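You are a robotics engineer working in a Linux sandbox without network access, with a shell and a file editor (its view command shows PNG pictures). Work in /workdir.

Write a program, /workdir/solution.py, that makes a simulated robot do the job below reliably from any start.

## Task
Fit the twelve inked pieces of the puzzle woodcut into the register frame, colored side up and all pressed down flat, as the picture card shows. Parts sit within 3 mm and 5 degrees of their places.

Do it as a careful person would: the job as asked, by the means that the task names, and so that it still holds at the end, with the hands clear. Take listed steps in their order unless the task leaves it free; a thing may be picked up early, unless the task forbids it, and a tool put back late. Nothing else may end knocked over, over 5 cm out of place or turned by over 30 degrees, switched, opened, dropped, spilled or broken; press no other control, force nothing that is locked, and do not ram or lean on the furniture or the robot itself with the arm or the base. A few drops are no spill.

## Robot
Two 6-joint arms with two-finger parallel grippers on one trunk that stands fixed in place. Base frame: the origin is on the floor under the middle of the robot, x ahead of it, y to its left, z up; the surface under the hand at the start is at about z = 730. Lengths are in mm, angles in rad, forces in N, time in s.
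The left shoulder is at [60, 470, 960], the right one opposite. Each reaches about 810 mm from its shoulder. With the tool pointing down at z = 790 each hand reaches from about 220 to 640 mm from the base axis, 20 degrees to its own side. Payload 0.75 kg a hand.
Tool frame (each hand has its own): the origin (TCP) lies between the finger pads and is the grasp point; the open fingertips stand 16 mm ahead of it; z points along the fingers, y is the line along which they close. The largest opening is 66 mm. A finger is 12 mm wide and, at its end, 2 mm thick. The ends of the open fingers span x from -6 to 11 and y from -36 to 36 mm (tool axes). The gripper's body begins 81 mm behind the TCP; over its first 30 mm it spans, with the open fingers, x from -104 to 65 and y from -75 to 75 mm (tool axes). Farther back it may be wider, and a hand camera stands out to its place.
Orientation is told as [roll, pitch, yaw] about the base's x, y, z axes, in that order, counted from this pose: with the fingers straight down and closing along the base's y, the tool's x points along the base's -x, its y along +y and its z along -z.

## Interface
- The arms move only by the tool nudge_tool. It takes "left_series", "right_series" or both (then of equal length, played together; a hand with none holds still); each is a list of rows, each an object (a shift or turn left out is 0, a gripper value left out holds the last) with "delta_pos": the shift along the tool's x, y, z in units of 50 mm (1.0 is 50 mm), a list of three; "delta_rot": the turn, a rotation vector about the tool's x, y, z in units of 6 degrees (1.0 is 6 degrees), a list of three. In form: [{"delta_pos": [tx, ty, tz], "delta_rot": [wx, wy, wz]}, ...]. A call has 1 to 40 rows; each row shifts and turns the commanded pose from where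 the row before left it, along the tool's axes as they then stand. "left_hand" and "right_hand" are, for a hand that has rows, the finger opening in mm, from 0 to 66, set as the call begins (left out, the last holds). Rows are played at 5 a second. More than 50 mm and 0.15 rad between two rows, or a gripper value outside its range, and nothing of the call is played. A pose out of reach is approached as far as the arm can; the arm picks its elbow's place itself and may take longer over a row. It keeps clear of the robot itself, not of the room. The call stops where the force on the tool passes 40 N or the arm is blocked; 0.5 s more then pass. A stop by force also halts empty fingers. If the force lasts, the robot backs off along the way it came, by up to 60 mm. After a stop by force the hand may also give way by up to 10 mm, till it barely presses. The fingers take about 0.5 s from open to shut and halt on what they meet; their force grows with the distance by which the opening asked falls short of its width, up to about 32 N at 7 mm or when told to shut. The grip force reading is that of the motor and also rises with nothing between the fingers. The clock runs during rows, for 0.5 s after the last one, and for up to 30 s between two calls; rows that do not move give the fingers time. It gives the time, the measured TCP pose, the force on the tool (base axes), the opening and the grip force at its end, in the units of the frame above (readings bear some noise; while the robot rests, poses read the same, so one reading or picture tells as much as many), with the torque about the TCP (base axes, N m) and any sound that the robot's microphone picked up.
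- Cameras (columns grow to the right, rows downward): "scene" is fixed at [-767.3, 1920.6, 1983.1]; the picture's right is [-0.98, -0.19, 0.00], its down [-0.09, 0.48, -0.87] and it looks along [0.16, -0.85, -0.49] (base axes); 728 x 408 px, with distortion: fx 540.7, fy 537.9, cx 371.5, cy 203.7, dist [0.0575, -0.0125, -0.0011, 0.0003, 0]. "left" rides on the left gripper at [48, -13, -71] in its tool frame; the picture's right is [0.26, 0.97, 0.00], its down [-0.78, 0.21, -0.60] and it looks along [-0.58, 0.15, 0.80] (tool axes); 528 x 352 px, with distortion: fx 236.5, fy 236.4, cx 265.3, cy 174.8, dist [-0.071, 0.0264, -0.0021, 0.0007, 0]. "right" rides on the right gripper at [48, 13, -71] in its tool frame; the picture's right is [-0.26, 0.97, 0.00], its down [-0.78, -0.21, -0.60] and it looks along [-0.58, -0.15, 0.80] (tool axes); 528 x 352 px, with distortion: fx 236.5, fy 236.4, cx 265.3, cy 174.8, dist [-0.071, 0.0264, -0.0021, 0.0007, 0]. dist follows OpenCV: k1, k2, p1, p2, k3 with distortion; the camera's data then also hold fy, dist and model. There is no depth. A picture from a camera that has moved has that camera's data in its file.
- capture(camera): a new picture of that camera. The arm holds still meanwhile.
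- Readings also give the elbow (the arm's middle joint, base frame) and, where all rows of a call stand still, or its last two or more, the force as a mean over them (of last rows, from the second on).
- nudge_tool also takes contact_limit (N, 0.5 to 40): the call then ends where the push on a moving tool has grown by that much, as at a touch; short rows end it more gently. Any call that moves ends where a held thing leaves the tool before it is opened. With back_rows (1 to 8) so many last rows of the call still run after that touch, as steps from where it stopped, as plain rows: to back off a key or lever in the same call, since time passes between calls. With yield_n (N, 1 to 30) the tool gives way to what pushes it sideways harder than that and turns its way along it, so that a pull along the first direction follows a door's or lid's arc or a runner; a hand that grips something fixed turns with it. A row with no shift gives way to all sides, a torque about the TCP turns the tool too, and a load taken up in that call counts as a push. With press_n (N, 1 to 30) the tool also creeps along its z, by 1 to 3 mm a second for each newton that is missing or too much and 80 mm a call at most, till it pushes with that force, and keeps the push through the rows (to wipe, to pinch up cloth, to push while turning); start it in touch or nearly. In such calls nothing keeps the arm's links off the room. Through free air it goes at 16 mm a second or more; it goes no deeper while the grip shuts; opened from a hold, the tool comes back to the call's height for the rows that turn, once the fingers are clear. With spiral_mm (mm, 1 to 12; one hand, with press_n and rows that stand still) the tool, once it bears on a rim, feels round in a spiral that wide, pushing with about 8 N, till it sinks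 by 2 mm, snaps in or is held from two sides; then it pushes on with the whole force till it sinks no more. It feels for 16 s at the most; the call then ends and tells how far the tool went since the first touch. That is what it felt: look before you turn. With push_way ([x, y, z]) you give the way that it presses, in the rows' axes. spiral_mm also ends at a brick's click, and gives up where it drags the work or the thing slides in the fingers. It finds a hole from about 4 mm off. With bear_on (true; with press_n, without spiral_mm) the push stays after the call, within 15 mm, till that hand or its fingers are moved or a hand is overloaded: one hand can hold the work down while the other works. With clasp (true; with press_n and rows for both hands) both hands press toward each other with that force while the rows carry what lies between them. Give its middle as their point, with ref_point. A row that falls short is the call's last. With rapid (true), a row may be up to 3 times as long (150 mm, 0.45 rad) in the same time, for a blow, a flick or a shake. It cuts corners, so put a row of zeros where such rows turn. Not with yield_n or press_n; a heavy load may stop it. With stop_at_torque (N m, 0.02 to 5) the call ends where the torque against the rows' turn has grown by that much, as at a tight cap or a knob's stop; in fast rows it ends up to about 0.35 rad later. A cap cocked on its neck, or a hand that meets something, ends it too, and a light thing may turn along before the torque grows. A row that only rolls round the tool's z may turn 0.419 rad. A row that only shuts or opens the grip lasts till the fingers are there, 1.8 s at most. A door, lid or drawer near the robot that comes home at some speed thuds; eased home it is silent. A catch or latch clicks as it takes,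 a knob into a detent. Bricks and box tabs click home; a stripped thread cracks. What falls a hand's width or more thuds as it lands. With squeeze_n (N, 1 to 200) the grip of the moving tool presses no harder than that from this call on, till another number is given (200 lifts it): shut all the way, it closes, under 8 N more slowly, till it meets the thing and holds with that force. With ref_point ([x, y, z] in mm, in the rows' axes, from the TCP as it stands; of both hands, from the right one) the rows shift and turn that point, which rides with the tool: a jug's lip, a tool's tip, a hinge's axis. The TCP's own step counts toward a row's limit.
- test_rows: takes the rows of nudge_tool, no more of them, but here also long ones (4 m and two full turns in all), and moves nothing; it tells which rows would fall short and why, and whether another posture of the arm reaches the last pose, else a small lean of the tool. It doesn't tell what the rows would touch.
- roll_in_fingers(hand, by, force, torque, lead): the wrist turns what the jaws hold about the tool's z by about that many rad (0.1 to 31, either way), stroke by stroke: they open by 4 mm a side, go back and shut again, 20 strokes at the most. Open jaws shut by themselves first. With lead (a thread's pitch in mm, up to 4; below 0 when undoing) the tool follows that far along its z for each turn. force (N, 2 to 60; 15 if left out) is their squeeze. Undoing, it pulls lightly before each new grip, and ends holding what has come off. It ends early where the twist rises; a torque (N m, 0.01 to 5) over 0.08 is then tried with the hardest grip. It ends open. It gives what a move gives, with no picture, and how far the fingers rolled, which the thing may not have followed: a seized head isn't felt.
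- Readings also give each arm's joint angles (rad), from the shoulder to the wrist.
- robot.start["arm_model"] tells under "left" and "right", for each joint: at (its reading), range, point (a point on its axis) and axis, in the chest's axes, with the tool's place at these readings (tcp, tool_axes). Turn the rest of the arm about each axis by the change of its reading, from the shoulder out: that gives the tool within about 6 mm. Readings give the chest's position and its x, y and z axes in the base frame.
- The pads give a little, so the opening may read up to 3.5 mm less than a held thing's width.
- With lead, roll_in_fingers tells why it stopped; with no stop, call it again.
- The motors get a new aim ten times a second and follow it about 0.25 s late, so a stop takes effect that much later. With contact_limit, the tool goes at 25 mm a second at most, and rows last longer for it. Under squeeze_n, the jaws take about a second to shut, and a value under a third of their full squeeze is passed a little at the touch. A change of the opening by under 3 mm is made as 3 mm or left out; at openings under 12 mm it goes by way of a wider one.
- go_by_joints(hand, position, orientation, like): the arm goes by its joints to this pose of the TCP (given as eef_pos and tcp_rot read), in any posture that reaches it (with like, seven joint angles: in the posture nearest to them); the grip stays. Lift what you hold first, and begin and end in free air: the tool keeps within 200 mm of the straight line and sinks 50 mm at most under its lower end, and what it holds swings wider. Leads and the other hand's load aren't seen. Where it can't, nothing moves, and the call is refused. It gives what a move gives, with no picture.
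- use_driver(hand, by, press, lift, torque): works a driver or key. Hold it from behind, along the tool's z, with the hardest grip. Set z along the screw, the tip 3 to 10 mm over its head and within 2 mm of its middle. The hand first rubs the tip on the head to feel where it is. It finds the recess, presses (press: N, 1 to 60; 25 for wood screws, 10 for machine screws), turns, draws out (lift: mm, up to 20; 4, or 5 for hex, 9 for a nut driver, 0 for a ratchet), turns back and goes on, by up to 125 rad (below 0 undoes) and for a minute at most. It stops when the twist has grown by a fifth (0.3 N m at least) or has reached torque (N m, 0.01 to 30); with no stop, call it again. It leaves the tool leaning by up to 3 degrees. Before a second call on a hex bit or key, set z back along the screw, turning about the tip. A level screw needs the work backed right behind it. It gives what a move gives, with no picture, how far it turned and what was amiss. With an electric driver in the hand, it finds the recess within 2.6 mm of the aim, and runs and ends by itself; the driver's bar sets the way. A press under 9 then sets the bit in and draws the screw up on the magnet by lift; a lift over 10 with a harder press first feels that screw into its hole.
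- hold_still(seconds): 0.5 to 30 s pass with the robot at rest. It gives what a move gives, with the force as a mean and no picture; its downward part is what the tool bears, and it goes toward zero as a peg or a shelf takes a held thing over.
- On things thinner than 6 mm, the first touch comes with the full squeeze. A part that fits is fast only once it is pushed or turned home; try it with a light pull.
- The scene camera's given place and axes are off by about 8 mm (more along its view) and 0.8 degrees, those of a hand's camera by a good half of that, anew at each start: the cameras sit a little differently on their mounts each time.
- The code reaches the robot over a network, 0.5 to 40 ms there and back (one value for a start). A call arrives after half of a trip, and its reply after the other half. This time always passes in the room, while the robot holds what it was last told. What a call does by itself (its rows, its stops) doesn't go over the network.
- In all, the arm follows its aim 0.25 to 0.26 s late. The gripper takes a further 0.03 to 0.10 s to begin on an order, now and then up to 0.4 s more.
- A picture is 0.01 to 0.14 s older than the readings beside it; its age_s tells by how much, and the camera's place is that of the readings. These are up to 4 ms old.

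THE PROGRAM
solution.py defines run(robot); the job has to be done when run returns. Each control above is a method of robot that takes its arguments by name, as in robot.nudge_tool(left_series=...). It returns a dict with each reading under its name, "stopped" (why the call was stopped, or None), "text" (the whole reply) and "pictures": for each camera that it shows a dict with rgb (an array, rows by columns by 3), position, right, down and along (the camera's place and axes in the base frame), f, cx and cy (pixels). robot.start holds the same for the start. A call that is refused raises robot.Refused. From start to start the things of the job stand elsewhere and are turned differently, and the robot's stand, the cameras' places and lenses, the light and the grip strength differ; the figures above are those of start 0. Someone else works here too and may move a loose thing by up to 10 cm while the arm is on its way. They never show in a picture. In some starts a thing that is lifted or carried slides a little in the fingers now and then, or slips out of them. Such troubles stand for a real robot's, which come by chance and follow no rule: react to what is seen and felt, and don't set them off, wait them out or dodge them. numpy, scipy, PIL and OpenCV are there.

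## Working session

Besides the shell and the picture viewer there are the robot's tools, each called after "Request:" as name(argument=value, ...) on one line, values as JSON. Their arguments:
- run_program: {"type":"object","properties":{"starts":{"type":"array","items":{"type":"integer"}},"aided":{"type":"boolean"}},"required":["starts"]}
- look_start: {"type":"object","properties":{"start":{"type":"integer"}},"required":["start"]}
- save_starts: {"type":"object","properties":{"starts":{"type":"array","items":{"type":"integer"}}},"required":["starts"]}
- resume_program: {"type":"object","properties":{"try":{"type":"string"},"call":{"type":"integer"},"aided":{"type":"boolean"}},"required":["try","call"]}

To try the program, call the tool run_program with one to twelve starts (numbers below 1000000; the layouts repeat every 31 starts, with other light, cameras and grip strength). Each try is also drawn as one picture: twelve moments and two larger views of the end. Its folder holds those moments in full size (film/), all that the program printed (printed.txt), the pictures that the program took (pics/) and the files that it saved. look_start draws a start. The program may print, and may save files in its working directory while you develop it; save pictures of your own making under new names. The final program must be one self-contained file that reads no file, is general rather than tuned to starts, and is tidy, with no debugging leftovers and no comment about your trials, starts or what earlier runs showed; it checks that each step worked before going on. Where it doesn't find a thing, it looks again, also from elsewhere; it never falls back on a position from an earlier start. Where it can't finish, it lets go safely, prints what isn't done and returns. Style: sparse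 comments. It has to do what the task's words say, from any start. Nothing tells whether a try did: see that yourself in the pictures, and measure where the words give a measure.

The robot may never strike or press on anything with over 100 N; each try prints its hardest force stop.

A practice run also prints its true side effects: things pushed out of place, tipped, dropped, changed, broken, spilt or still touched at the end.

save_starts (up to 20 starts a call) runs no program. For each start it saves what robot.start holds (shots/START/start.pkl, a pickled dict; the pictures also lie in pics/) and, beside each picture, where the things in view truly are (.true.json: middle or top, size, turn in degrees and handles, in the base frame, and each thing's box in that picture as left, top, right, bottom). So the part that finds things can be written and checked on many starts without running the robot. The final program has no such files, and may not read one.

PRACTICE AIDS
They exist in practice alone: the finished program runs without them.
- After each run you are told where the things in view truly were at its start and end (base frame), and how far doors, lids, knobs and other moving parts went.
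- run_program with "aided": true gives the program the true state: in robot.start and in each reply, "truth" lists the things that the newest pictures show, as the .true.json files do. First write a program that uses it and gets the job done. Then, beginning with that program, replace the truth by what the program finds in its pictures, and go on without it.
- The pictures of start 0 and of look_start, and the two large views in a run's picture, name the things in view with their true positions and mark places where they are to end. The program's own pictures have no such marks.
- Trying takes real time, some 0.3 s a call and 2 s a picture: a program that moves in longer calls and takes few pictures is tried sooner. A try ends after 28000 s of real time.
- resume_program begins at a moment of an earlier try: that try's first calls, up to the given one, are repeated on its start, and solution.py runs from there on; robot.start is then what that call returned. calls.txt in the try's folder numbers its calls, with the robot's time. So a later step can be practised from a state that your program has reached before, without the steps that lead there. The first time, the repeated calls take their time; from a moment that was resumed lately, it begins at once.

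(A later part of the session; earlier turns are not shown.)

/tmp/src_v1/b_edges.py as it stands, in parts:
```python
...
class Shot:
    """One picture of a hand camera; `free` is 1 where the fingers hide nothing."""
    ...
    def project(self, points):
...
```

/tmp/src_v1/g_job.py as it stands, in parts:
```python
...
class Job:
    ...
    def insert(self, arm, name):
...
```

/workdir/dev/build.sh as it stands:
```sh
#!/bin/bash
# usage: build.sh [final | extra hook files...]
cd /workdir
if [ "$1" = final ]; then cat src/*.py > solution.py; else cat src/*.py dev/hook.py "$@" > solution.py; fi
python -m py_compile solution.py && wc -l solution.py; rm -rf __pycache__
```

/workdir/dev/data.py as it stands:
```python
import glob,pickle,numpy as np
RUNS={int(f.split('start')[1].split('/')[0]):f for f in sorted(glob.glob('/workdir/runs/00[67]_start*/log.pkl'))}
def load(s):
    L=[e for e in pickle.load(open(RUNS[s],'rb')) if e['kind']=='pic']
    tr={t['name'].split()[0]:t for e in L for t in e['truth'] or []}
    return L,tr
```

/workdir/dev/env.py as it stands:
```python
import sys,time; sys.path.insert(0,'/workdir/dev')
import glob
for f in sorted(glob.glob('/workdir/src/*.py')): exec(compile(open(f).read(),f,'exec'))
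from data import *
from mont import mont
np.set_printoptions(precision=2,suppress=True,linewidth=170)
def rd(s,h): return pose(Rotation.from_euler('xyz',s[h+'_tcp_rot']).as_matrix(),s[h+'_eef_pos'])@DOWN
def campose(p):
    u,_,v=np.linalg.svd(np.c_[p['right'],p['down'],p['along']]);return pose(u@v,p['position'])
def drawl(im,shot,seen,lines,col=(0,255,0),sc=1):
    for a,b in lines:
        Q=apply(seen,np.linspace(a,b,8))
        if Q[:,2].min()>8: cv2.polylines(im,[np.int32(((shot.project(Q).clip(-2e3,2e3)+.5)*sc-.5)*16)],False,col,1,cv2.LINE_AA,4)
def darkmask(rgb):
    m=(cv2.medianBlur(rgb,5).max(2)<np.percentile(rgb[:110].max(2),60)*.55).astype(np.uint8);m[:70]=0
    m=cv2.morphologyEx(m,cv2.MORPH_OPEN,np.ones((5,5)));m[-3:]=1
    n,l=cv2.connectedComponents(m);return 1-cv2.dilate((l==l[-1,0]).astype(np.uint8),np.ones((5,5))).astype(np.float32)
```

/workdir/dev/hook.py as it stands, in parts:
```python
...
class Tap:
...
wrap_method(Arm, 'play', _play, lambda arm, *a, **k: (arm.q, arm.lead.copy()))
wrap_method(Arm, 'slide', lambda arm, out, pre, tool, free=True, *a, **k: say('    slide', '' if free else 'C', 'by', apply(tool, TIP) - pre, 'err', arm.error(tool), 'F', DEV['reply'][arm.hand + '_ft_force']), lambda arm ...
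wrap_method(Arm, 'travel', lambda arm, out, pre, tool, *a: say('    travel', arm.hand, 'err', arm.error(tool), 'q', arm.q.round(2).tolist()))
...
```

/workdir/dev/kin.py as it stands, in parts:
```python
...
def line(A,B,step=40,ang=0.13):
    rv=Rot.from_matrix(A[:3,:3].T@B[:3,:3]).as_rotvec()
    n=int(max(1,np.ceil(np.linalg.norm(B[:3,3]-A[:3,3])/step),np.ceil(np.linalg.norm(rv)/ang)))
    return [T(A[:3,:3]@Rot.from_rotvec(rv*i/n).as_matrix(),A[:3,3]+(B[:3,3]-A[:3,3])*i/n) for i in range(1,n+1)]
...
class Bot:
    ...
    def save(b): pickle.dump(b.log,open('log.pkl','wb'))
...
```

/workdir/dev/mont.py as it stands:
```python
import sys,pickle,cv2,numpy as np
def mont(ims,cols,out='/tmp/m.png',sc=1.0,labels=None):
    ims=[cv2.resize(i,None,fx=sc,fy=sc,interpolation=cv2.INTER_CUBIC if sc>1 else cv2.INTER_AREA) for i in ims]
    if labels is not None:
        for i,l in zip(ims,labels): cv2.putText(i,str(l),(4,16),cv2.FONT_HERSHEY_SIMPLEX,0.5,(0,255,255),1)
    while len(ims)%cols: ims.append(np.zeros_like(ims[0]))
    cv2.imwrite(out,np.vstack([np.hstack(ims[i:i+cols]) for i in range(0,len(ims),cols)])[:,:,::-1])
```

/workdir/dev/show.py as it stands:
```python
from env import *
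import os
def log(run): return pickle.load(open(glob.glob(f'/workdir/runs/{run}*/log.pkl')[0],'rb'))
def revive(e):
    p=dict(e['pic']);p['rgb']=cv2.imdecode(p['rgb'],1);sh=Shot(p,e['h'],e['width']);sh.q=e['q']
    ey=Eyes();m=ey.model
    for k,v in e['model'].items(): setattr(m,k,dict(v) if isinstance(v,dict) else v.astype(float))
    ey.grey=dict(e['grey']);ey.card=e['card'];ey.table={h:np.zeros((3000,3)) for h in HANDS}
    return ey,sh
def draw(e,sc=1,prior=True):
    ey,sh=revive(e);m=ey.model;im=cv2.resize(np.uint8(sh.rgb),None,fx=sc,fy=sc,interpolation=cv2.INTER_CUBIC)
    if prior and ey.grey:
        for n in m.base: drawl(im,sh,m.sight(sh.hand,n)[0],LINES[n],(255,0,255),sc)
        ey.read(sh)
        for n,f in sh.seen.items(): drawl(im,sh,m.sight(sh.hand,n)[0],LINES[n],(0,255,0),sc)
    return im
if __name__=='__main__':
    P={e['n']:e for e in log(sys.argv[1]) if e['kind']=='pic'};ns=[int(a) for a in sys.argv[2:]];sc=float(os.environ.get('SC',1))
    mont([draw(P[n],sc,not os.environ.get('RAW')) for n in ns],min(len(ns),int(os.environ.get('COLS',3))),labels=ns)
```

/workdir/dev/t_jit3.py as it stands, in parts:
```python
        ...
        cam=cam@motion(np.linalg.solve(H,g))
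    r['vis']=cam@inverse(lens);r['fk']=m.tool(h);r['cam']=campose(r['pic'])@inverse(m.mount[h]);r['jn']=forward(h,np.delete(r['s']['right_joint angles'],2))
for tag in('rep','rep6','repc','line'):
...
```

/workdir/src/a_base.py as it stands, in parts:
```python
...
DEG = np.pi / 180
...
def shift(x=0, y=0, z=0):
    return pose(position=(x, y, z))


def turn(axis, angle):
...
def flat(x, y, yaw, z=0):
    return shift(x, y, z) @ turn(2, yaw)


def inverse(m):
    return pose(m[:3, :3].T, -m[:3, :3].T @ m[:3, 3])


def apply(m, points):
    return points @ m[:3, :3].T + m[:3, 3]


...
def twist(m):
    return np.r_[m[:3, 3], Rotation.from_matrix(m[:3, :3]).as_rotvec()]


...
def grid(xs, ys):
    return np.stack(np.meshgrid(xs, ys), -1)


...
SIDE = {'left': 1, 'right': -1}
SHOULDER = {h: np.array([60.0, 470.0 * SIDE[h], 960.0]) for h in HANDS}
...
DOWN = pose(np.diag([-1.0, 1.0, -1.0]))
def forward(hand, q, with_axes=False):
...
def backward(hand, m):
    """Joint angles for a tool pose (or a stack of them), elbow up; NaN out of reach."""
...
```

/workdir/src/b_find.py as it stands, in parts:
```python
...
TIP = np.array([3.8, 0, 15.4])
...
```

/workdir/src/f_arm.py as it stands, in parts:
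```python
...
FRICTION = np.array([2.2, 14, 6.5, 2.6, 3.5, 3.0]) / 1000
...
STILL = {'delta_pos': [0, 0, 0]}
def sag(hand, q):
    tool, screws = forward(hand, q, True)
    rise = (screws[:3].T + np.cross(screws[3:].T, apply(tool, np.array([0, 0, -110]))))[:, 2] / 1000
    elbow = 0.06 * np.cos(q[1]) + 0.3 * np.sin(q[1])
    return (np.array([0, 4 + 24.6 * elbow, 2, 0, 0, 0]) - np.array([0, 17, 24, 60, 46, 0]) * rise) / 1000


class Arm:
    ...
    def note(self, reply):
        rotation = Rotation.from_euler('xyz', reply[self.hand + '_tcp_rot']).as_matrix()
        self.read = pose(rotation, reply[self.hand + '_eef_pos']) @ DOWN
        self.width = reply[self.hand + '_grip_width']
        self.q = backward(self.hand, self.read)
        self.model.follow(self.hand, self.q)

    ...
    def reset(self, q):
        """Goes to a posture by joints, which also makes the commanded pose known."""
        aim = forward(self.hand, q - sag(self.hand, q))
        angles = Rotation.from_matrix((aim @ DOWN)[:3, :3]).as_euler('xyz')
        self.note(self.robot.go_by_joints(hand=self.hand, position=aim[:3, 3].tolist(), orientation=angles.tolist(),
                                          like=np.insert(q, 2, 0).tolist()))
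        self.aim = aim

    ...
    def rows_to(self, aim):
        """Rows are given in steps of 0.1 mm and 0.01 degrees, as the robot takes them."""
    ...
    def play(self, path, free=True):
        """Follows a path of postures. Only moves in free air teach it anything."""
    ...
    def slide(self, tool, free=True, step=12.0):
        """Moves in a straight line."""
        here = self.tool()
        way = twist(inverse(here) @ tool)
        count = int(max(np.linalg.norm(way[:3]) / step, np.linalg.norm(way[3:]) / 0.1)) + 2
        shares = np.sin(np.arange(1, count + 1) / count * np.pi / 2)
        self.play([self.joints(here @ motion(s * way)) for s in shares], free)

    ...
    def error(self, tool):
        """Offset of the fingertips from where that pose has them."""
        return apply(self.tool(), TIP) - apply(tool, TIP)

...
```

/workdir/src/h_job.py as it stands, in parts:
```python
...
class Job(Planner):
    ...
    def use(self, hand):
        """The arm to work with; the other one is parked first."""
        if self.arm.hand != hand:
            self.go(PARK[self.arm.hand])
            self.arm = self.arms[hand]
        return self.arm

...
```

```bash
cd /workdir/dev; cat > t_tau.py <<'EOF'
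from show import *
import matplotlib; matplotlib.use('Agg'); import matplotlib.pyplot as plt
R=[]
for run in sys.argv[1:]:
  for e in log(run):
    if e['kind']!='play' or e['aim'] is None: continue
    h=e['h'];s=e['s'];q=e['q'];c=backward(h,e['aim']);m,S=forward(h,q,True)
    F=np.array(s[h+'_ft_force']);T=np.array(s[h+'_ft_torque'])*1000
    tau=S.T@np.r_[F,T+np.cross(m[:3,3],F)]/1000
    ja=np.delete(s[h+'_joint angles'],2)
    R.append(np.r_[(q-c-sag(h,q))*1e3,tau,(ja-q)*1e3,q,SIDE[h],e['free'],(e['path'][-1]-e['start'])*1e3,(q-e['path'][-1])*1e3])
R=np.array(R);np.save('/tmp/R.npy',R);print(len(R),'ja-q',R[:,12:18].mean(0),R[:,12:18].std(0))
f,a=plt.subplots(2,3,figsize=(14,8))
for j in range(6):
    a.flat[j].scatter(R[:,j],R[:,6+j],c=R[:,20],s=5,cmap='jet',vmax=1.8);a.flat[j].set_title(f'j{j+1}');a.flat[j].grid()
plt.tight_layout();plt.savefig('/tmp/m.png',dpi=85)
EOF
python t_tau.py 015_start3
```

```text
Traceback (most recent call last):
  File "/workdir/dev/t_tau.py", line 2, in <module>
    import matplotlib; matplotlib.use('Agg'); import matplotlib.pyplot as plt
    ^^^^^^^^^^^^^^^^^
ModuleNotFoundError: No module named 'matplotlib'
```

```bash
cd /workdir/dev; cat > plot.py <<'EOF'
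import cv2,numpy as np
def panel(x,y,c=None,title='',w=460,h=340):
    im=np.full((h,w,3),255,np.uint8);x0,x1=np.percentile(x,[.3,99.7]);y0,y1=np.percentile(y,[.3,99.7])
    X=lambda v:np.int32(35+(v-x0)/(x1-x0)*(w-45));Y=lambda v:np.int32(h-22-(v-y0)/(y1-y0)*(h-32))
    for lo,hi,ax in((x0,x1,0),(y0,y1,1)):
        st=10**np.floor(np.log10((hi-lo)/4));st*=[k for k in(1,2,5,10) if (hi-lo)/(st*k)<9][0]
        for t in np.arange(np.ceil(lo/st)*st,hi,st):
            if ax: cv2.line(im,(35,int(Y(t))),(w,int(Y(t))),(220,)*3);cv2.putText(im,f'{t:.3g}' if abs(t)>1e-9 else '0',(0,int(Y(t))+4),0,.38,(0,0,0))
            else: cv2.line(im,(int(X(t)),0),(int(X(t)),h-20),(220,)*3);cv2.putText(im,f'{t:.3g}' if abs(t)>1e-9 else '0',(int(X(t))-8,h-6),0,.38,(0,0,0))
    col=np.zeros((len(x),3),int) if c is None else cv2.applyColorMap(np.uint8(np.clip(c,0,1)*255)[:,None],cv2.COLORMAP_JET)[:,0]
    for a,b,k in zip(X(x),Y(y),col): cv2.circle(im,(int(a),int(b)),2,tuple(map(int,k)),-1)
    cv2.putText(im,title,(45,16),0,.55,(0,0,0));return im
def save(P,cols=3): cv2.imwrite('/tmp/m.png',np.vstack([np.hstack(P[i:i+cols]) for i in range(0,len(P),cols)]))
EOF
sed -i '/matplotlib/d; /plt\./d; /a.flat/d; /^for j in range(6)/d' t_tau.py; cat >> t_tau.py <<'EOF'
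from plot import *
save([panel(R[:,j],R[:,6+j],(R[:,20]-.7)/1.3,f'j{j+1} res vs tau') for j in range(6)])
EOF
python t_tau.py 015_start3
```

```text
483 ja-q [-0.04  1.9  -2.34  0.09  0.52 -0.79] [0.68 0.9  1.45 1.16 1.47 1.26]
```

View /tmp/m.png

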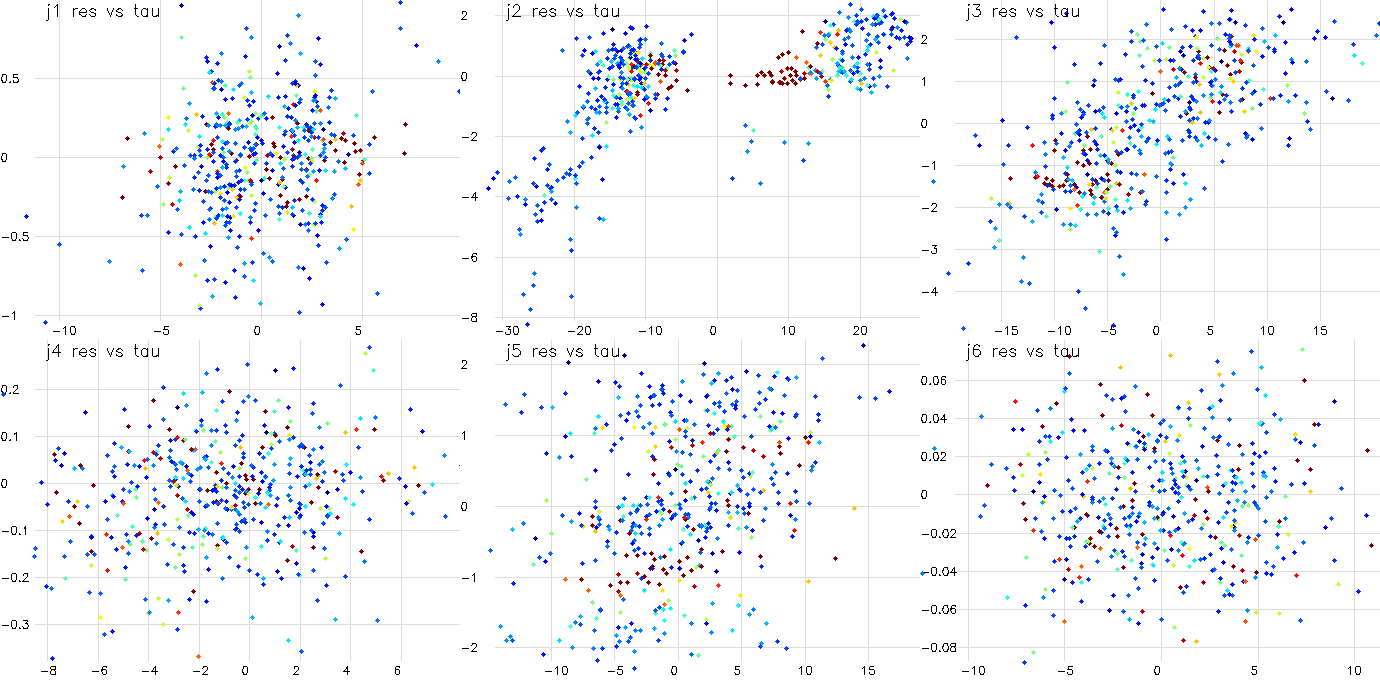

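```bash
cd /workdir/dev; cat > t_cor.py <<'EOF'
from show import *
np.set_printoptions(precision=2,suppress=True)
L=[e for e in log('014') if e['kind']=='play']
for p in range(3):
  for k,nm in((0,'up'),(1,'down')):
    E=L[81*p:81*(p+1)][k::3][3:]
    res=np.array([(e['q']-backward(e['h'],e['aim'])-sag(e['h'],e['q']))*1e3 for e in E]);want=np.array([(e['path'][-1]-e['start'])*1e3 for e in E])
    C=np.corrcoef(res.T)
    print(p,nm,'q3',E[0]['q'][2].round(2),'want',want.mean(0).round(),'res',res.mean(0).round(1),'sd',res.std(0).round(1),'c23 c25 c35',C[1,2].round(2),C[1,4].round(2),C[2,4].round(2))
R=np.load('/tmp/R.npy');ok=(R[:,25]>0)
for lo,hi in((.6,.95),(.95,1.1),(1.1,1.4),(1.4,2.4)):
  for big in (0,1):
    m=ok&(R[:,20]>lo)&(R[:,20]<=hi)&((np.abs(R[:,26:32]).max(1)>100)==big);E=R[m,32:38]
    if m.sum()>5: C=np.corrcoef(E.T);print(lo,hi,'big' if big else 'small',m.sum(),'sd',E.std(0).round(1),C[1,2].round(2),C[1,4].round(2),C[2,4].round(2),'pitch',(E[:,1]+E[:,2]+E[:,4]).std().round(1))
from plot import *
R=R[ok&(R[:,20]<1.3)]
save([panel(np.clip(R[:,26+j],-80,80),R[:,j],(R[:,20]-.7)/.6,f'j{j+1} res vs want') for j in range(6)])
EOF
python t_cor.py
```

```text
0 up q3 1.31 want [  0. -43. -23.  -1.  55.   1.] res [-0.4 18.7  4.8 -0.4  0.3 -0.9] sd [2.3 2.2 4.5 2.  3.5 2.9] c23 c25 c35 -0.79 0.83 -0.86
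0 down q3 1.33 want [ -0.  20.  20.   0. -42.   1.] res [ -0.  -11.6  -8.8  -1.4   2.7  -1.5] sd [2.6 2.3 4.3 2.  4.6 3.8] c23 c25 c35 -0.82 0.8 -0.89
1 up q3 1.02 want [ -0. -35. -28.   7.  56. -11.] res [ 0.5 20.4  4.8 -2.1 -0.6  2.6] sd [2.1 2.7 5.3 3.6 4.6 4.4] c23 c25 c35 -0.88 0.78 -0.86
1 down q3 1.05 want [  0.  17.  20.  -5. -38.   6.] res [ -0.2 -13.6  -6.6   1.2   1.1  -1.8] sd [1.9 1.9 4.4 3.  4.3 3.6] c23 c25 c35 -0.76 0.62 -0.9
2 up q3 1.88 want [  1. -60. -20.  -1.  63.   2.] res [-0.9 14.5  4.4  1.1  0.3  0.6] sd [2.1 2.6 2.6 2.  3.1 3.3] c23 c25 c35 -0.57 0.59 -0.72
2 down q3 1.9 want [ -1.  34.  17.  -1. -49.   0.] res [ 0.1 -9.7 -9.6  1.3  2.8 -0.9] sd [2.5 1.5 2.  2.4 2.3 3.9] c23 c25 c35 -0.6 0.16 -0.68
0.6 0.95 small 70 sd [1.1 4.7 6.5 2.9 5.4 3.6] -0.7 0.62 -0.71 pitch 5.7
0.6 0.95 big 31 sd [1.5 4.4 7.7 2.5 5.9 3.5] -0.87 0.68 -0.81 pitch 4.1
0.95 1.1 small 53 sd [1.3 4.2 4.9 2.8 4.5 3.4] -0.73 0.73 -0.78 pitch 5.0
0.95 1.1 big 49 sd [1.8 4.  7.1 2.7 5.3 4.2] -0.86 0.69 -0.84 pitch 3.4
1.1 1.4 small 22 sd [1.1 4.  5.  1.7 4.5 2.2] -0.77 0.77 -0.85 pitch 4.4
1.1 1.4 big 28 sd [1.7 4.2 6.1 2.3 5.  2.9] -0.75 0.71 -0.77 pitch 4.9
1.4 2.4 small 16 sd [1.5 4.2 4.5 2.8 4.4 3.4] -0.83 0.67 -0.85 pitch 4.1
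1.4 2.4 big 71 sd [2.7 6.4 3.3 3.1 3.9 4.6] -0.07 0.27 -0.64 pitch 7.8
```

View /tmp/m.png

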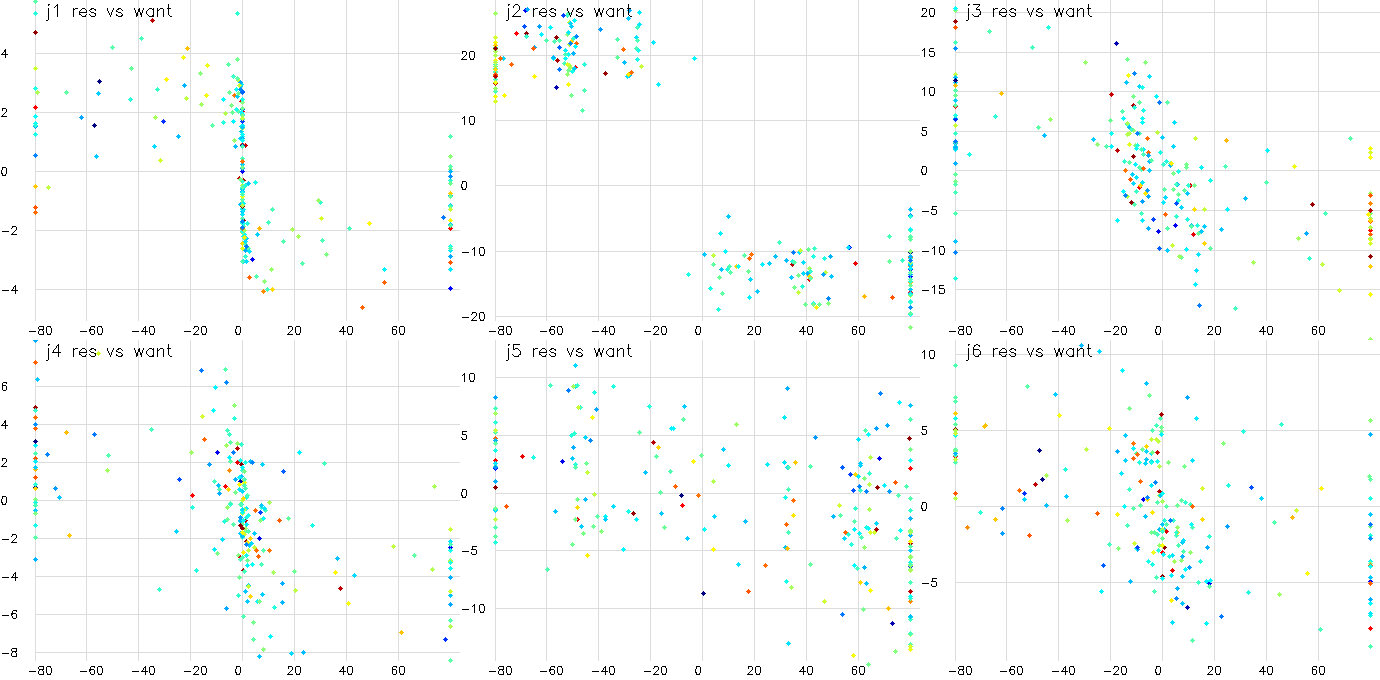

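```bash
cd /workdir; cat > dev/x_noise.py <<'EOF'

def run(robot):
    job = Job(Tap(robot)); h = 'right'; arm = job.arms[h]; out = []
    arm.reset(backward(h, shift(470, -60, 850) @ DOWN))
    for i in range(24):
        robot.nudge_tool(right_series=[{'delta_pos': [0, 0, -0.2]}] * 3 + [STILL])
        r = robot.nudge_tool(right_series=[{'delta_pos': [0, 0, 0.2]}] * 3 + [STILL])
        r2 = robot.nudge_tool(right_series=[STILL] * 2)
        c = robot.capture(camera=h)
        out.append(([{k: v for k, v in x.items() if k not in ('pictures', 'truth')} for x in (r, r2, c)], c['pictures'][h]))
    pickle.dump(out, open('noise.pkl', 'wb'))
EOF
dev/build.sh dev/x_noise.py
```

```text
1864 solution.py
```

Request:
run_program(starts=[3], aided=true)

```text
start 3: the program ran to its end; ended at 89 s after 97 calls; force stops 0; side effects: none; picture: runs/016_start3/film.png
truly, at the start (base frame, mm): grey woodcut piece middle [473.0, 137.0, 739.0], turned -139.0 degrees; blue woodcut piece middle [337.0, 325.0, 739.0], turned 87.0 degrees; teal woodcut piece middle [560.0, -59.0, 739.0], turned 159.0 degrees; green woodcut piece middle [376.0, -310.0, 739.0], turned -168.0 degrees; brown woodcut piece middle [405.0, -228.0, 739.0], turned 7.0 degrees; yellow woodcut piece middle [355.0, 172.0, 739.0], turned 80.0 degrees; white woodcut piece middle [433.0, -155.0, 739.0], turned 73.0 degrees; pink woodcut piece middle [490.0, -333.0, 739.0], turned -71.0 degrees; red woodcut piece middle [564.0, 93.0, 739.0], turned -168.0 degrees; black woodcut piece middle [309.0, -128.0, 739.0], turned 169.0 degrees; purple woodcut piece middle [248.0, 48.0, 739.0], turned -65.0 degrees; orange woodcut piece middle [466.0, 309.0, 739.0], turned -149.0 degrees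; picture card middle [779.0, -55.0, 863.0], turned -96.0 degrees
truly, at the end (base frame, mm): grey woodcut piece middle [473.0, 137.0, 739.0], turned -139.0 degrees; blue woodcut piece middle [337.0, 325.0, 739.0], turned 87.0 degrees; teal woodcut piece middle [560.0, -59.0, 739.0], turned 159.0 degrees; green woodcut piece middle [376.0, -310.0, 739.0], turned -168.0 degrees; brown woodcut piece middle [405.0, -228.0, 739.0], turned 7.0 degrees; yellow woodcut piece middle [355.0, 172.0, 739.0], turned 80.0 degrees; white woodcut piece middle [433.0, -155.0, 739.0], turned 73.0 degrees; pink woodcut piece middle [490.0, -333.0, 739.0], turned -71.0 degrees; red woodcut piece middle [564.0, 93.0, 739.0], turned -168.0 degrees; black woodcut piece middle [309.0, -128.0, 739.0], turned 169.0 degrees; purple woodcut piece middle [248.0, 48.0, 739.0], turned -65.0 degrees; orange woodcut piece middle [466.0, 309.0, 739.0], turned -149.0 degrees; picture card middle [779.0, -55.0, 863.0], turned -96.0 degrees
```

```bash
cd /workdir/dev; cat > t_noise.py <<'EOF'
from env import *
np.set_printoptions(precision=2,suppress=True,linewidth=200)
O=pickle.load(open('../runs/016_start3/noise.pkl','rb'))[2:];h='right'
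P=[rd(o[0][2],h) for o in O];C=[campose(o[1]) for o in O];J=np.array([np.delete(o[0][2][h+'_joint angles'],2) for o in O])
k=np.array([1,1,1,1e3,1e3,1e3])
tp=np.array([twist(inverse(P[0])@p)*k for p in P]);M=inverse(P[0])@C[0];tc=np.array([twist(inverse(P[0])@c@inverse(M))*k for c in C]);tj=np.array([twist(inverse(forward(h,J[0]))@forward(h,j))*k for j in J])
g=[cv2.cvtColor(o[1]['rgb'],cv2.COLOR_RGB2GRAY).astype(np.float32)[:100,130:400] for o in O];W=cv2.createHanningWindow(g[0].shape[::-1],cv2.CV_32F)
def ecc(x):
    w=np.eye(2,3,dtype=np.float32);return cv2.findTransformECC(g[0],x,w,cv2.MOTION_TRANSLATION,(3,50,1e-6))[1][:,2]
sh=np.array([ecc(x) for x in g])
s=Shot(O[0][1],h,66);X=apply(C[0],np.array([0,-.53,1])*180);pr=np.array([s.project(apply(inverse(c),X)) for c in C]);pr-=pr[0]
print('pose sd',tp.std(0),'\ncam sd',tc.std(0),'\njoint-fk sd',tj.std(0),'\npose-cam',(tp-tc).std(0),'\npose-joint',(tp-tj).std(0),'\njoints',J.std(0)*1e3,'\nimage',sh.std(0),'pred',pr.std(0),'diff',(sh-pr).std(0))
for i in range(8): print(tp[i],tc[i],sh[i],pr[i],J[i]*1e3)
print(O[0][0][0][h+'_tcp_rot'],O[0][0][1][h+'_tcp_rot'],O[0][0][2][h+'_tcp_rot'],O[0][1]['right'],O[0][1]['position'])
EOF
python t_noise.py
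```

```text
Traceback (most recent call last):
  File "/workdir/dev/t_noise.py", line 4, in <module>
    P=[rd(o[0][2],h) for o in O];C=[campose(o[1]) for o in O];J=np.array([np.delete(o[0][2][h+'_joint angles'],2) for o in O])
       ~~^^^^^^^^^^^
  File "/workdir/dev/env.py", line 7, in rd
    def rd(s,h): return pose(Rotation.from_euler('xyz',s[h+'_tcp_rot']).as_matrix(),s[h+'_eef_pos'])@DOWN
                                                       ~^^^^^^^^^^^^^^
KeyError: 'right_tcp_rot'
```

```bash
cd /workdir/dev; sed -i 's/\[0\]\[2\]/[0][1]/g' t_noise.py; python t_noise.py
```

```text
pose sd [0.71 0.5  1.96 2.41 2.12 0.01] 
cam sd [0.74 0.54 1.95 2.38 2.42 0.16] 
joint-fk sd [0.85 0.47 1.92 2.52 2.53 0.53] 
pose-cam [0.15 0.17 0.15 0.61 0.7  0.16] 
pose-joint [0.28 0.23 0.22 0.81 0.92 0.53] 
joints [0.69 0.   6.4  0.   3.28 0.21] 
image [1.15 2.15] pred [1.37 1.51] diff [0.34 0.82]
[0. 0. 0. 0. 0. 0.] [ 0.  0. -0.  0.  0.  0.] [0. 0.] [0. 0.] [ 787.  965.  712.   -2. 1463.  785.]
[-2.02  0.2  -4.39 -5.   -3.   -0.01] [-2.05  0.43 -4.47 -4.45 -4.64 -0.12] [-1.14 -3.48] [-2.13 -4.15] [ 785.  965.  698.   -2. 1470.  784.]
[-2.42  0.6  -5.29 -7.   -5.   -0.02] [-2.84  1.01 -5.27 -6.86 -7.16 -0.31] [-2.73 -6.02] [-3.61 -5.49] [ 784.  965.  695.   -2. 1471.  784.]
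[-3.13  1.4  -7.39 -9.   -8.   -0.04] [-3.21  1.6  -7.55 -9.42 -9.39 -0.53] [-3.76 -7.99] [-4.98 -6.49] [ 784.  965.  688.   -2. 1475.  784.]
[-2.22  0.7  -4.49 -7.   -5.   -0.02] [-2.67  0.58 -4.33 -6.28 -6.15 -0.54] [-2.35 -4.9 ] [-2.88 -5.08] [ 784.  965.  696.   -2. 1470.  784.]
[-2.32  0.6  -4.99 -7.   -5.   -0.02] [-2.55  0.56 -4.61 -6.   -5.87 -0.53] [-2.14 -5.12] [-2.76 -4.94] [ 785.  965.  696.   -2. 1471.  784.]
[-3.13  1.4  -7.29 -9.   -9.   -0.04] [-3.3   1.47 -7.15 -9.04 -9.23 -0.34] [-3.8  -7.93] [-4.77 -6.57] [ 784.  965.  688.   -2. 1475.  784.]
[-2.22  0.5  -4.29 -5.   -5.   -0.01] [-2.22  0.5  -4.41 -5.44 -5.57 -0.12] [-1.96 -4.31] [-2.48 -4.46] [ 784.  965.  698.   -2. 1470.  784.]
[0.0, -0.004, 0.0] [0.0, -0.004, 0.0] [0.0, -0.004, 0.0] [0.26 0.97 0.  ] [420.8 -49.6 922.3]
```

```bash
cd /workdir/dev; python - <<'EOF'
from env import *
O=pickle.load(open('../runs/016_start3/noise.pkl','rb'));h='right'
for o in O[:16]:
    a,b=o[0][:2];print(a['clock'],np.int32(np.array(a[h+'_joint angles'])*1e3)[[0,1,3,5]],np.int32(np.array(b[h+'_joint angles'])*1e3)[[0,1,3,5]],a[h+'_eef_pos'],b[h+'_eef_pos'],a[h+'_tcp_rot'],a[h+'_ft_force'],b[h+'_ft_force'])
print(O[3][0][0]['text'])
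P=shift(470,-60,850)@DOWN;q=backward(h,P);print(q*1e3,(q-sag(h,q))*1e3,backward(h,shift(z=30)@P)*1e3)
EOF
```

```text
5.6 [ 787  965  684 1477] [ 787  965  684 1475] [472.3, -57.3, 859.1] [472.2, -57.4, 859.0] [0.012, -0.014, 0.0] [1.8, 1.9, 1.0] [1.8, 2.2, 1.5]
9.2 [ 787  965  688 1475] [ 787  965  688 1475] [471.4, -58.2, 857.5] [471.4, -58.2, 857.5] [0.009, -0.011, 0.0] [2.6, 3.5, 1.8] [3.0, 3.3, 1.8]
12.7 [ 787  965  712 1463] [ 787  965  712 1463] [469.4, -60.1, 850.4] [469.4, -60.1, 850.3] [0.0, -0.004, 0.0] [5.5, 4.9, 1.2] [6.5, 5.6, -0.1]
16.3 [ 785  965  698 1470] [ 785  965  698 1470] [471.4, -59.9, 854.7] [471.4, -59.9, 854.7] [0.005, -0.007, 0.0] [3.5, 4.2, 0.9] [4.3, 3.9, 0.3]
19.9 [ 784  965  695 1471] [ 784  965  695 1471] [471.8, -59.5, 855.6] [471.8, -59.5, 855.6] [0.007, -0.009, 0.0] [3.2, 3.2, 1.7] [4.5, 4.0, 0.9]
23.4 [ 784  965  688 1475] [ 784  965  688 1475] [472.5, -58.7, 857.7] [472.5, -58.7, 857.7] [0.009, -0.012, 0.0] [3.5, 2.6, 1.9] [2.6, 2.5, 1.6]
27.1 [ 784  965  696 1470] [ 784  965  696 1470] [471.6, -59.4, 854.9] [471.6, -59.4, 854.8] [0.007, -0.009, 0.0] [3.5, 4.1, 1.7] [3.1, 4.5, 1.5]
30.6 [ 785  965  696 1471] [ 785  965  696 1471] [471.7, -59.5, 855.3] [471.7, -59.5, 855.3] [0.007, -0.009, 0.0] [3.4, 4.4, 1.6] [2.6, 5.2, 1.0]
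34.2 [ 784  965  688 1475] [ 784  965  688 1475] [472.5, -58.7, 857.7] [472.5, -58.7, 857.6] [0.009, -0.013, 0.0] [3.4, 3.3, 0.6] [1.6, 1.4, 1.8]
37.8 [ 784  965  698 1470] [ 784  965  698 1470] [471.6, -59.6, 854.6] [471.6, -59.6, 854.6] [0.005, -0.009, 0.0] [3.9, 3.7, 1.6] [3.8, 3.9, 1.5]
41.3 [ 784  965  696 1470] [ 784  965  696 1470] [471.7, -59.3, 855.3] [471.7, -59.3, 855.3] [0.007, -0.009, 0.0] [3.7, 3.4, 1.8] [3.8, 3.5, 1.2]
44.9 [ 784  965  696 1470] [ 784  965  696 1470] [471.8, -59.4, 855.2] [471.8, -59.4, 855.2] [0.007, -0.009, 0.0] [3.9, 4.0, 0.8] [4.2, 3.5, 1.2]
48.4 [ 785  965  712 1463] [ 785  965  712 1463] [470.2, -60.6, 850.4] [470.2, -60.6, 850.4] [0.002, -0.004, 0.0] [4.8, 5.0, 0.6] [4.4, 4.5, 0.9]
52.0 [ 784  965  691 1471] [ 784  965  691 1471] [472.0, -58.9, 856.3] [472.0, -58.9, 856.3] [0.009, -0.01, 0.0] [3.2, 3.2, 2.0] [3.0, 2.6, 1.1]
55.5 [ 784  965  689 1473] [ 784  965  689 1473] [472.1, -58.8, 857.0] [472.1, -58.8, 857.0] [0.009, -0.011, 0.0] [2.6, 3.3, 1.6] [2.5, 2.1, 1.7]
59.1 [ 784  965  696 1470] [ 784  965  698 1468] [471.9, -59.3, 855.3] [471.6, -59.5, 854.3] [0.007, -0.011, 0.0] [3.0, 4.1, 1.2] [3.4, 3.9, 1.2]
clock: 16.3
left_eef_pos: [281.7, 62.6, 1066.6]
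left_tcp_rot: [0.016, 0.007, -0.005]
left_ft_force: [0.7, -1.6, 1.0]
left_ft_torque: [0.11, 0.08, 0.0]
left_grip_width: 65.9
left_grip_force: 0.0
left_joint angles: [1.073, 0.401, 0.0, 0.991, 0.0, 1.766, 1.066]
left_elbow: [142.0, 319.0, 1213.1]
right_eef_pos: [471.4, -59.9, 854.7]
right_tcp_rot: [0.005, -0.007, 0.0]
right_ft_force: [3.5, 4.2, 0.9]
right_ft_torque: [-0.1, 0.05, -0.02]
right_grip_width: 65.9
right_grip_force: 0.2
right_joint angles: [0.785, 0.965, 0.0, 0.698, -0.002, 1.47, 0.784]
right_elbow: [258.9, -272.1, 1081.9]
right joints allow a turn about the tool's z of: [2.269, -3.84]
chest position: [-0.2, -0.1, 959.8]
chest axes: [[1.0, 0.0, 0.0], [0.0, 1.0, 0.0], [0.0, 0.0, 1.0]]
[ 785.4   969.85  702.25    0.   1469.49  785.4 ] [ 785.4   949.07  693.09    0.   1469.49  785.4 ] [ 785.4   957.43  626.11    0.   1558.05  785.4 ]
```

```bash
cd /workdir; cat > dev/x_noise.py <<'EOF'

def run(robot):
    job = Job(Tap(robot)); h = 'right'; arm = job.arms[h]; out = {}
    def go(key, aims, still=1):
        rows = sum([arm.rows_to(a) for a in aims], []) + [STILL] * still
        r = robot.nudge_tool(right_series=rows); arm.note(r)
        out.setdefault(key, []).append((backward(h, arm.aim), arm.q, np.delete(r['right_joint angles'], 2), r['right_ft_force']))
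    P = shift(620, -470, 820) @ DOWN
    arm.reset(backward(h, P)); A = arm.aim; qa = backward(h, A)
    def J(j, v, q=qa): return forward(h, q + np.eye(6)[j] * v)
    for key, f in (('roll', lambda i: A @ turn(2, 0.0021 * i)), ('tang', lambda i: shift(y=0.3 * i) @ A), ('rad', lambda i: shift(x=-0.3 * i) @ A),
                   ('pitch', lambda i: A @ turn(1, 0.0014 * i)), ('j5', lambda i: J(4, 0.0015 * i))):
        go('x', [f(-15)]); go('x', [f(-8)])
        for i in range(22): go(key, [f(i)])
    U = shift(z=30) @ A
    down = [shift(z=z) @ A for z in (20, 10, 0)]
    for key, tail in (('plain', []), ('j2wig', [J(1, -0.008), A] * 3), ('rollwig', [A @ turn(2, 0.05), A] * 3)):
        for i in range(12):
            go('x', [shift(z=15) @ A, U]); go(key, down + tail)
    pickle.dump(out, open('noise.pkl', 'wb'))
EOF
dev/build.sh dev/x_noise.py
```

```text
1873 solution.py
```

Request:
run_program(starts=[3], aided=true)

```text
start 3: the program ran to its end; ended at 229 s after 193 calls; force stops 0; side effects: none; picture: runs/017_start3/film.png
truly, at the start (base frame, mm): grey woodcut piece middle [473.0, 137.0, 739.0], turned -139.0 degrees; blue woodcut piece middle [337.0, 325.0, 739.0], turned 87.0 degrees; teal woodcut piece middle [560.0, -59.0, 739.0], turned 159.0 degrees; green woodcut piece middle [376.0, -310.0, 739.0], turned -168.0 degrees; brown woodcut piece middle [405.0, -228.0, 739.0], turned 7.0 degrees; yellow woodcut piece middle [355.0, 172.0, 739.0], turned 80.0 degrees; white woodcut piece middle [433.0, -155.0, 739.0], turned 73.0 degrees; pink woodcut piece middle [490.0, -333.0, 739.0], turned -71.0 degrees; red woodcut piece middle [564.0, 93.0, 739.0], turned -168.0 degrees; black woodcut piece middle [309.0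, -128.0, 739.0], turned 169.0 degrees; purple woodcut piece middle [248.0, 48.0, 739.0], turned -65.0 degrees; orange woodcut piece middle [466.0, 309.0, 739.0], turned -149.0 degrees; picture card middle [779.0, -55.0, 863.0], turned -96.0 degrees
truly, at the end (base frame, mm): grey woodcut piece middle [473.0, 137.0, 739.0], turned -139.0 degrees; blue woodcut piece middle [337.0, 325.0, 739.0], turned 87.0 degrees; teal woodcut piece middle [560.0, -59.0, 739.0], turned 159.0 degrees; green woodcut piece middle [376.0, -310.0, 739.0], turned -168.0 degrees; brown woodcut piece middle [405.0, -228.0, 739.0], turned 7.0 degrees; yellow woodcut piece middle [355.0, 172.0, 739.0], turned 80.0 degrees; white woodcut piece middle [433.0, -155.0, 739.0], turned 73.0 degrees; pink woodcut piece middle [490.0, -333.0, 739.0], turned -71.0 degrees; red woodcut piece middle [564.0, 93.0, 739.0], turned -168.0 degrees; black woodcut piece middle [309.0, -128.0, 739.0], turned 169.0 degrees; purple woodcut piece middle [248.0, 48.0, 739.0], turned -65.0 degrees; orange woodcut piece middle [466.0, 309.0, 739.0], turned -149.0 degrees; picture card middle [779.0, -55.0, 863.0], turned -96.0 degrees
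```

```bash
cd /workdir/dev; cat > t_st.py <<'EOF'
from env import *
O=pickle.load(open(sorted(glob.glob('../runs/*/noise.pkl'))[-1],'rb'));h='right'
f=lambda v:' '.join(f'{x:3.0f}' for x in v)
for k,js in (('roll',[5]),('tang',[0,5]),('rad',[1,2,4]),('pitch',[1,2,4]),('j5',[1,2,4]),('plain',[1,2,4]),('j2wig',[1,2,4]),('rollwig',[1,2,4])):
    if k not in O: continue
    c=np.array([o[0] for o in O[k]])*1e3;q=np.array([o[2] for o in O[k]])*1e3;print(k,c[0].round())
    for j in js:
        if np.ptp(c[:,j])>1: print(f'  c{j+1}',f(c[:,j]-c[0,j]))
        print(f'  q{j+1}',f(q[:,j]-c[0,j]))
EOF
python t_st.py
```

```text
roll [   0.  873.  944.    0. 1295.    0.]
  c6   0   2   4   6   8  10  13  15  17  19  21  23  25  27  29  31  34  36  38  40  42  44
  q6 -10  -5  -5  -2  -2   7   7   7  12  12  12  17  17  23  24  24  28  30  30  30  31  31
tang [  -0.  873.  944.    0. 1295.   -0.]
  c1   0   1   1   2   2   3   3   4   4   5   5   6   6   7   8   8   9   9  10  10  11  11
  q1  -2  -2  -2  -2  -2   0   0   0   0   0   2   2   3   3   3   3   3   5   5   7   7   7
  c6   0   1   1   2   2   3   3   4   4   5   5   6   6   7   8   8   9   9  10  10  11  11
  q6  -2  -2  -2  -2  -2  -2  -2  -2  -2  -2   0   0   0   0   0   2   2   3   3   5   5   5
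rad [  -0.  873.  944.    0. 1295.   -0.]
  c2   0  -1  -3  -4  -6  -7  -8 -10 -11 -12 -14 -15 -16 -18 -19 -20 -22 -23 -25 -26 -27 -29
  q2  26  26  26  28  28  28  28  28  28  28  28  26  26  22  22  22  22  22  17  17  17  15
  c3   0   3   5   8  11  13  16  19  21  24  26  29  32  34  37  39  42  45  47  50  52  55
  q3  -2  -2  -2   2   5   7   7  16  16  25  25  28  28  35  35  35  35  35  44  44  44  49
  c5   0  -1  -3  -4  -5  -6  -8  -9 -10 -11 -13 -14 -15 -16 -18 -19 -20 -21 -22 -24 -25 -26
  q5   5   4   4   2   2  -0  -0  -5  -5  -9  -9 -10 -10 -14 -14 -14 -14 -14 -17 -17 -17 -21
pitch [  -0.  873.  944.    0. 1295.   -0.]
  c2   0   1   3   4   5   7   8   9  10  12  13  14  16  17  19  20  21  23  24  25  27  28
  q2  14  14  14  14  14  17  17  21  21  21  21  21  21  28  28  29  29  33  33  33  35  35
  c3   0  -3  -5  -8 -10 -13 -15 -18 -20 -23 -26 -28 -31 -33 -36 -39 -41 -44 -47 -49 -52 -55
  q3  19  19  19   4   4  -2  -2  -9  -9  -9 -10 -10 -10 -22 -22 -22 -22 -31 -31 -31 -35 -36
  c5   0   3   5   8  10  13  16  18  21  24  26  29  32  34  37  40  42  45  48  50  53  56
  q5  -7  -7  -7  11  11  14  14  19  19  19  21  21  21  38  38  38  38  45  45  45  49  49
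j5 [  -0.  873.  944.    0. 1295.   -0.]
  q2  36  36  36  36  36  35  36  36  36  36  36  35  35  35  35  35  35  35  35  35  35  35
  q3   5   5   5   5   5   4   4   4   5   7   5  11  11  12  12  12  12  12   7   7   7   7
  c5   0   2   3   5   6   8   9  10  12  13  15  17  18  20  21  23  24  25  27  28  30  31
  q5  -0  -0  -0   5   5  12  12  12  11  12  12  12  12  17  19  19  21  21  33  33  33  33
plain [  -0.  873.  945.    0. 1295.   -0.]
  q2  15  15  15  15  15  15  14  14  21  19  15  10
  q3 -15  -4 -15  -6 -13  -8 -13  -4 -23 -11  -8  -3
  q5  12   9  14   9  12  11  12   9  16  11  11   7
j2wig [  -0.  873.  944.    0. 1295.   -0.]
  q2   5  12  10  10  10  12  10  12  12  10  10  10
  q3  14   4  -2  -5  -2  -9  -0  -3   2   2  -0  -2
  q5  -7  -0   4   5   4   7   2   5   4   2   5   5
rollwig [  -0.  873.  945.    0. 1295.   -0.]
  q2  14  14  12  12  15  14  12  15  12  14  15  15
  q3   3   6   8  10   3   3   8  -1  10   1   4   1
  q5   5  -2   4  -7  -0  -0  -5   7  -0  -0  -3   7
```

```bash
cd /workdir/dev; cat > t_st2.py <<'EOF'
from env import *
O=pickle.load(open(sorted(glob.glob('../runs/*/noise.pkl'))[-1],'rb'));h='right'
f=lambda v:' '.join(f'{x:4.1f}' for x in v)
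for k,js in (('roll',[0,3,5]),('tang',[0,3,5]),('rad',[0,3,5]),('j5',[4]),('plain',[0,3,5])):
    c=np.array([o[0] for o in O[k]])*1e3;q=np.array([o[1] for o in O[k]])*1e3;F=np.array([o[3] for o in O[k]]);print(k)
    for j in js: print(f'  q{j+1}',f(q[:,j]-c[0,j]))
    print('  Fx',f(F[:,0]))
for k in ('plain','j2wig','rollwig'):
    T=np.array([twist(inverse(forward(h,o[0]))@forward(h,o[1]))*[1,1,1,1e3,1e3,1e3] for o in O[k][1:]]);print(k,T.mean(0),T.std(0))
EOF
python t_st2.py
```

```text
roll
  q1 -1.5 -1.1 -1.1 -1.4 -1.4 -1.4 -1.4 -1.4 -1.4 -1.4 -1.4 -1.8 -1.8 -1.7 -1.7 -1.7 -1.0 -1.0 -1.0 -1.0 -1.2 -1.2
  q4  0.1  0.0  0.0  0.0  0.0 -2.1 -2.1 -2.1 -2.2 -2.2 -2.2 -0.1 -0.1 -0.3 -0.3 -0.3 -0.3 -0.3 -0.3 -0.3  1.8  1.8
  q6 -10.5 -5.1 -5.1 -0.4 -0.4  8.2  8.2  8.2 13.2 13.2 13.2 17.3 17.3 23.4 24.4 24.4 30.1 30.1 30.1 30.1 33.3 33.3
  Fx -9.3 -6.3 -9.9  5.2  2.0 -5.8 -5.0 -6.1  0.0 -0.2 -0.2 -8.8 -8.6  5.2  4.3  4.5 -6.1 -1.2 -1.6 -0.8 -5.0 -4.3
tang
  q1 -1.6 -2.0 -2.0 -2.0 -2.0 -0.2 -0.2 -0.2 -0.2 -0.2  0.7  0.7  2.3  2.3  2.3  3.9  3.9  5.2  5.2  6.8  6.8  6.8
  q4 -1.0  0.0  0.0  0.0  0.0  0.0  0.0  0.0  0.0  0.0  0.0  0.0 -0.0 -0.0 -0.0 -0.0 -0.0 -0.0 -0.0 -0.0 -0.0 -0.0
  q6 -1.3 -2.0 -2.0 -2.0 -2.0 -2.2 -2.2 -2.2 -2.2 -2.2 -1.3 -1.3  0.3  0.3  0.3  1.9  1.9  3.2  3.2  4.8  4.8  4.8
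  Fx -5.8 -9.2 -7.5 -8.0 -1.2 -2.6 -2.6 -3.7 -2.4 -3.6 -3.1 -2.5 -2.5 -1.7 -2.0 -2.1 -0.9 -4.4 -4.5 -4.4 -3.9 -4.7
rad
  q1  0.2  0.2  0.2  0.4  0.2  0.2  0.2  0.4  0.4  0.2  0.2  0.2  0.2 -0.2 -0.2 -0.2 -0.2 -0.4  0.0  0.0  0.0  0.2
  q4 -0.0 -0.0 -0.0 -0.0  0.0  0.0  0.0  0.0  0.0  0.0  0.0  0.0  0.0 -0.0 -0.0 -0.0 -0.0 -0.0 -0.0 -0.0 -0.0  0.0
  q6  0.2  0.2  0.2  0.4  0.2  0.2  0.2  0.4  0.4  0.2  0.2  0.2  0.2 -0.2 -0.2 -0.2 -0.2 -0.3  0.0  0.0  0.0  0.2
  Fx  6.5  6.9  6.5  7.5  8.8  8.4  8.2  9.2  9.7 11.0  9.9 10.7 10.9 10.6 11.0 11.0 10.8  9.8 10.0 11.1 10.2 11.4
j5
  q5 -2.8 -3.2 -3.2  4.5  4.5 10.1 10.1 10.1  8.1 13.0 13.0 10.3 10.3 16.5 15.7 15.7 18.1 18.1 31.9 31.9 31.9 31.9
  Fx  3.1  4.4  3.3  2.2  3.8 -3.5  5.5  6.5 10.6  3.0  7.3 10.7 11.8  2.8 -1.6 -2.5 -0.8  3.1 -1.7 -1.7  2.7  2.4
plain
  q1 -1.6 -1.2 -1.2 -1.2 -1.1 -1.2 -0.9 -1.2 -1.0 -1.2 -0.9 -1.1
  q4  0.0 -0.0 -0.0 -0.0 -0.0 -0.0 -0.0 -0.0 -0.0 -0.0 -1.1 -0.0
  q6 -0.6  0.8  0.8  0.8  1.0  0.8  1.1  0.8  1.0  0.8  1.4  0.9
  Fx  2.0  3.0  1.5  2.9  1.8  3.8  1.8  3.1  2.0  2.8  0.3  3.1
plain [ 1.91 -0.65  5.54  0.13 16.3   2.  ] [0.93 0.07 1.19 0.29 2.72 0.  ]
j2wig [ 2.03 -0.5   5.33  0.05 12.21  2.  ] [0.51 0.12 0.89 0.   1.56 0.  ]
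rollwig [ 3.7  -0.47  8.78  1.64 18.13  4.71] [0.71 0.37 0.64 1.03 2.79 3.49]
```

```bash
cd /workdir; cat > dev/x_noise.py <<'EOF'

def run(robot):
    job = Job(Tap(robot)); h = 'right'; arm = job.arms[h]; out = {}
    for P in (shift(620, -470, 790) @ DOWN, shift(430, -130, 790) @ turn(2, 1.2) @ DOWN):
        arm.reset(backward(h, shift(z=30) @ P)); q = backward(h, P); tip = apply(P, TIP); az = np.arctan2(*(tip - SHOULDER[h])[1::-1])
        print('q3', q[2].round(2))
        def start(up, pitch): return shift(z=up) @ shift(*tip) @ turn(2, az) @ turn(1, pitch * DEG) @ turn(2, -az) @ shift(*-tip) @ P
        def lin(n): arm.play(np.linspace(arm.q, q, n + 1)[1:], False)
        def byj():
            c = q - sag(h, q) + np.sign(q - arm.q) * (np.abs(q - arm.q) > 0.004) * FRICTION; aim = forward(h, c)
            arm.note(robot.go_by_joints(hand=h, position=aim[:3, 3].tolist(), orientation=Rotation.from_matrix((aim @ DOWN)[:3, :3]).as_euler('xyz').tolist(), like=np.insert(q, 2, 0).tolist())); arm.aim = aim
        for key, S, f in (('slide', start(14, 0), lambda: arm.slide(P, False)), ('joints', start(14, 0), byj), ('joints+', start(14, 1.3), byj),
                          ('lin3 +', start(14, 1.3), lambda: lin(3)), ('lin3 -', start(14, -1.3), lambda: lin(3)),
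                          ('lin1 +', start(14, 1.3), lambda: lin(1)), ('slide+', start(14, 1.3), lambda: arm.slide(P, False))):
            E = []
            for i in range(10):
                arm.slide(shift(z=12) @ S, False); arm.slide(S, False); w = q - arm.q; f()
                E.append(np.r_[apply(turn(2, -az), arm.error(P)), (arm.q - q)[[1, 2, 4]] * 1e3, w[[1, 2, 4]] * 1e3])
            E = np.array(E); print(key, 'mean', E.mean(0)[:6], 'sd', E.std(0)[:3].round(2).tolist(), E.std(0)[3:6], 'want', E.mean(0)[6:].round())
EOF
dev/build.sh dev/x_noise.py
```

```text
1872 solution.py
```

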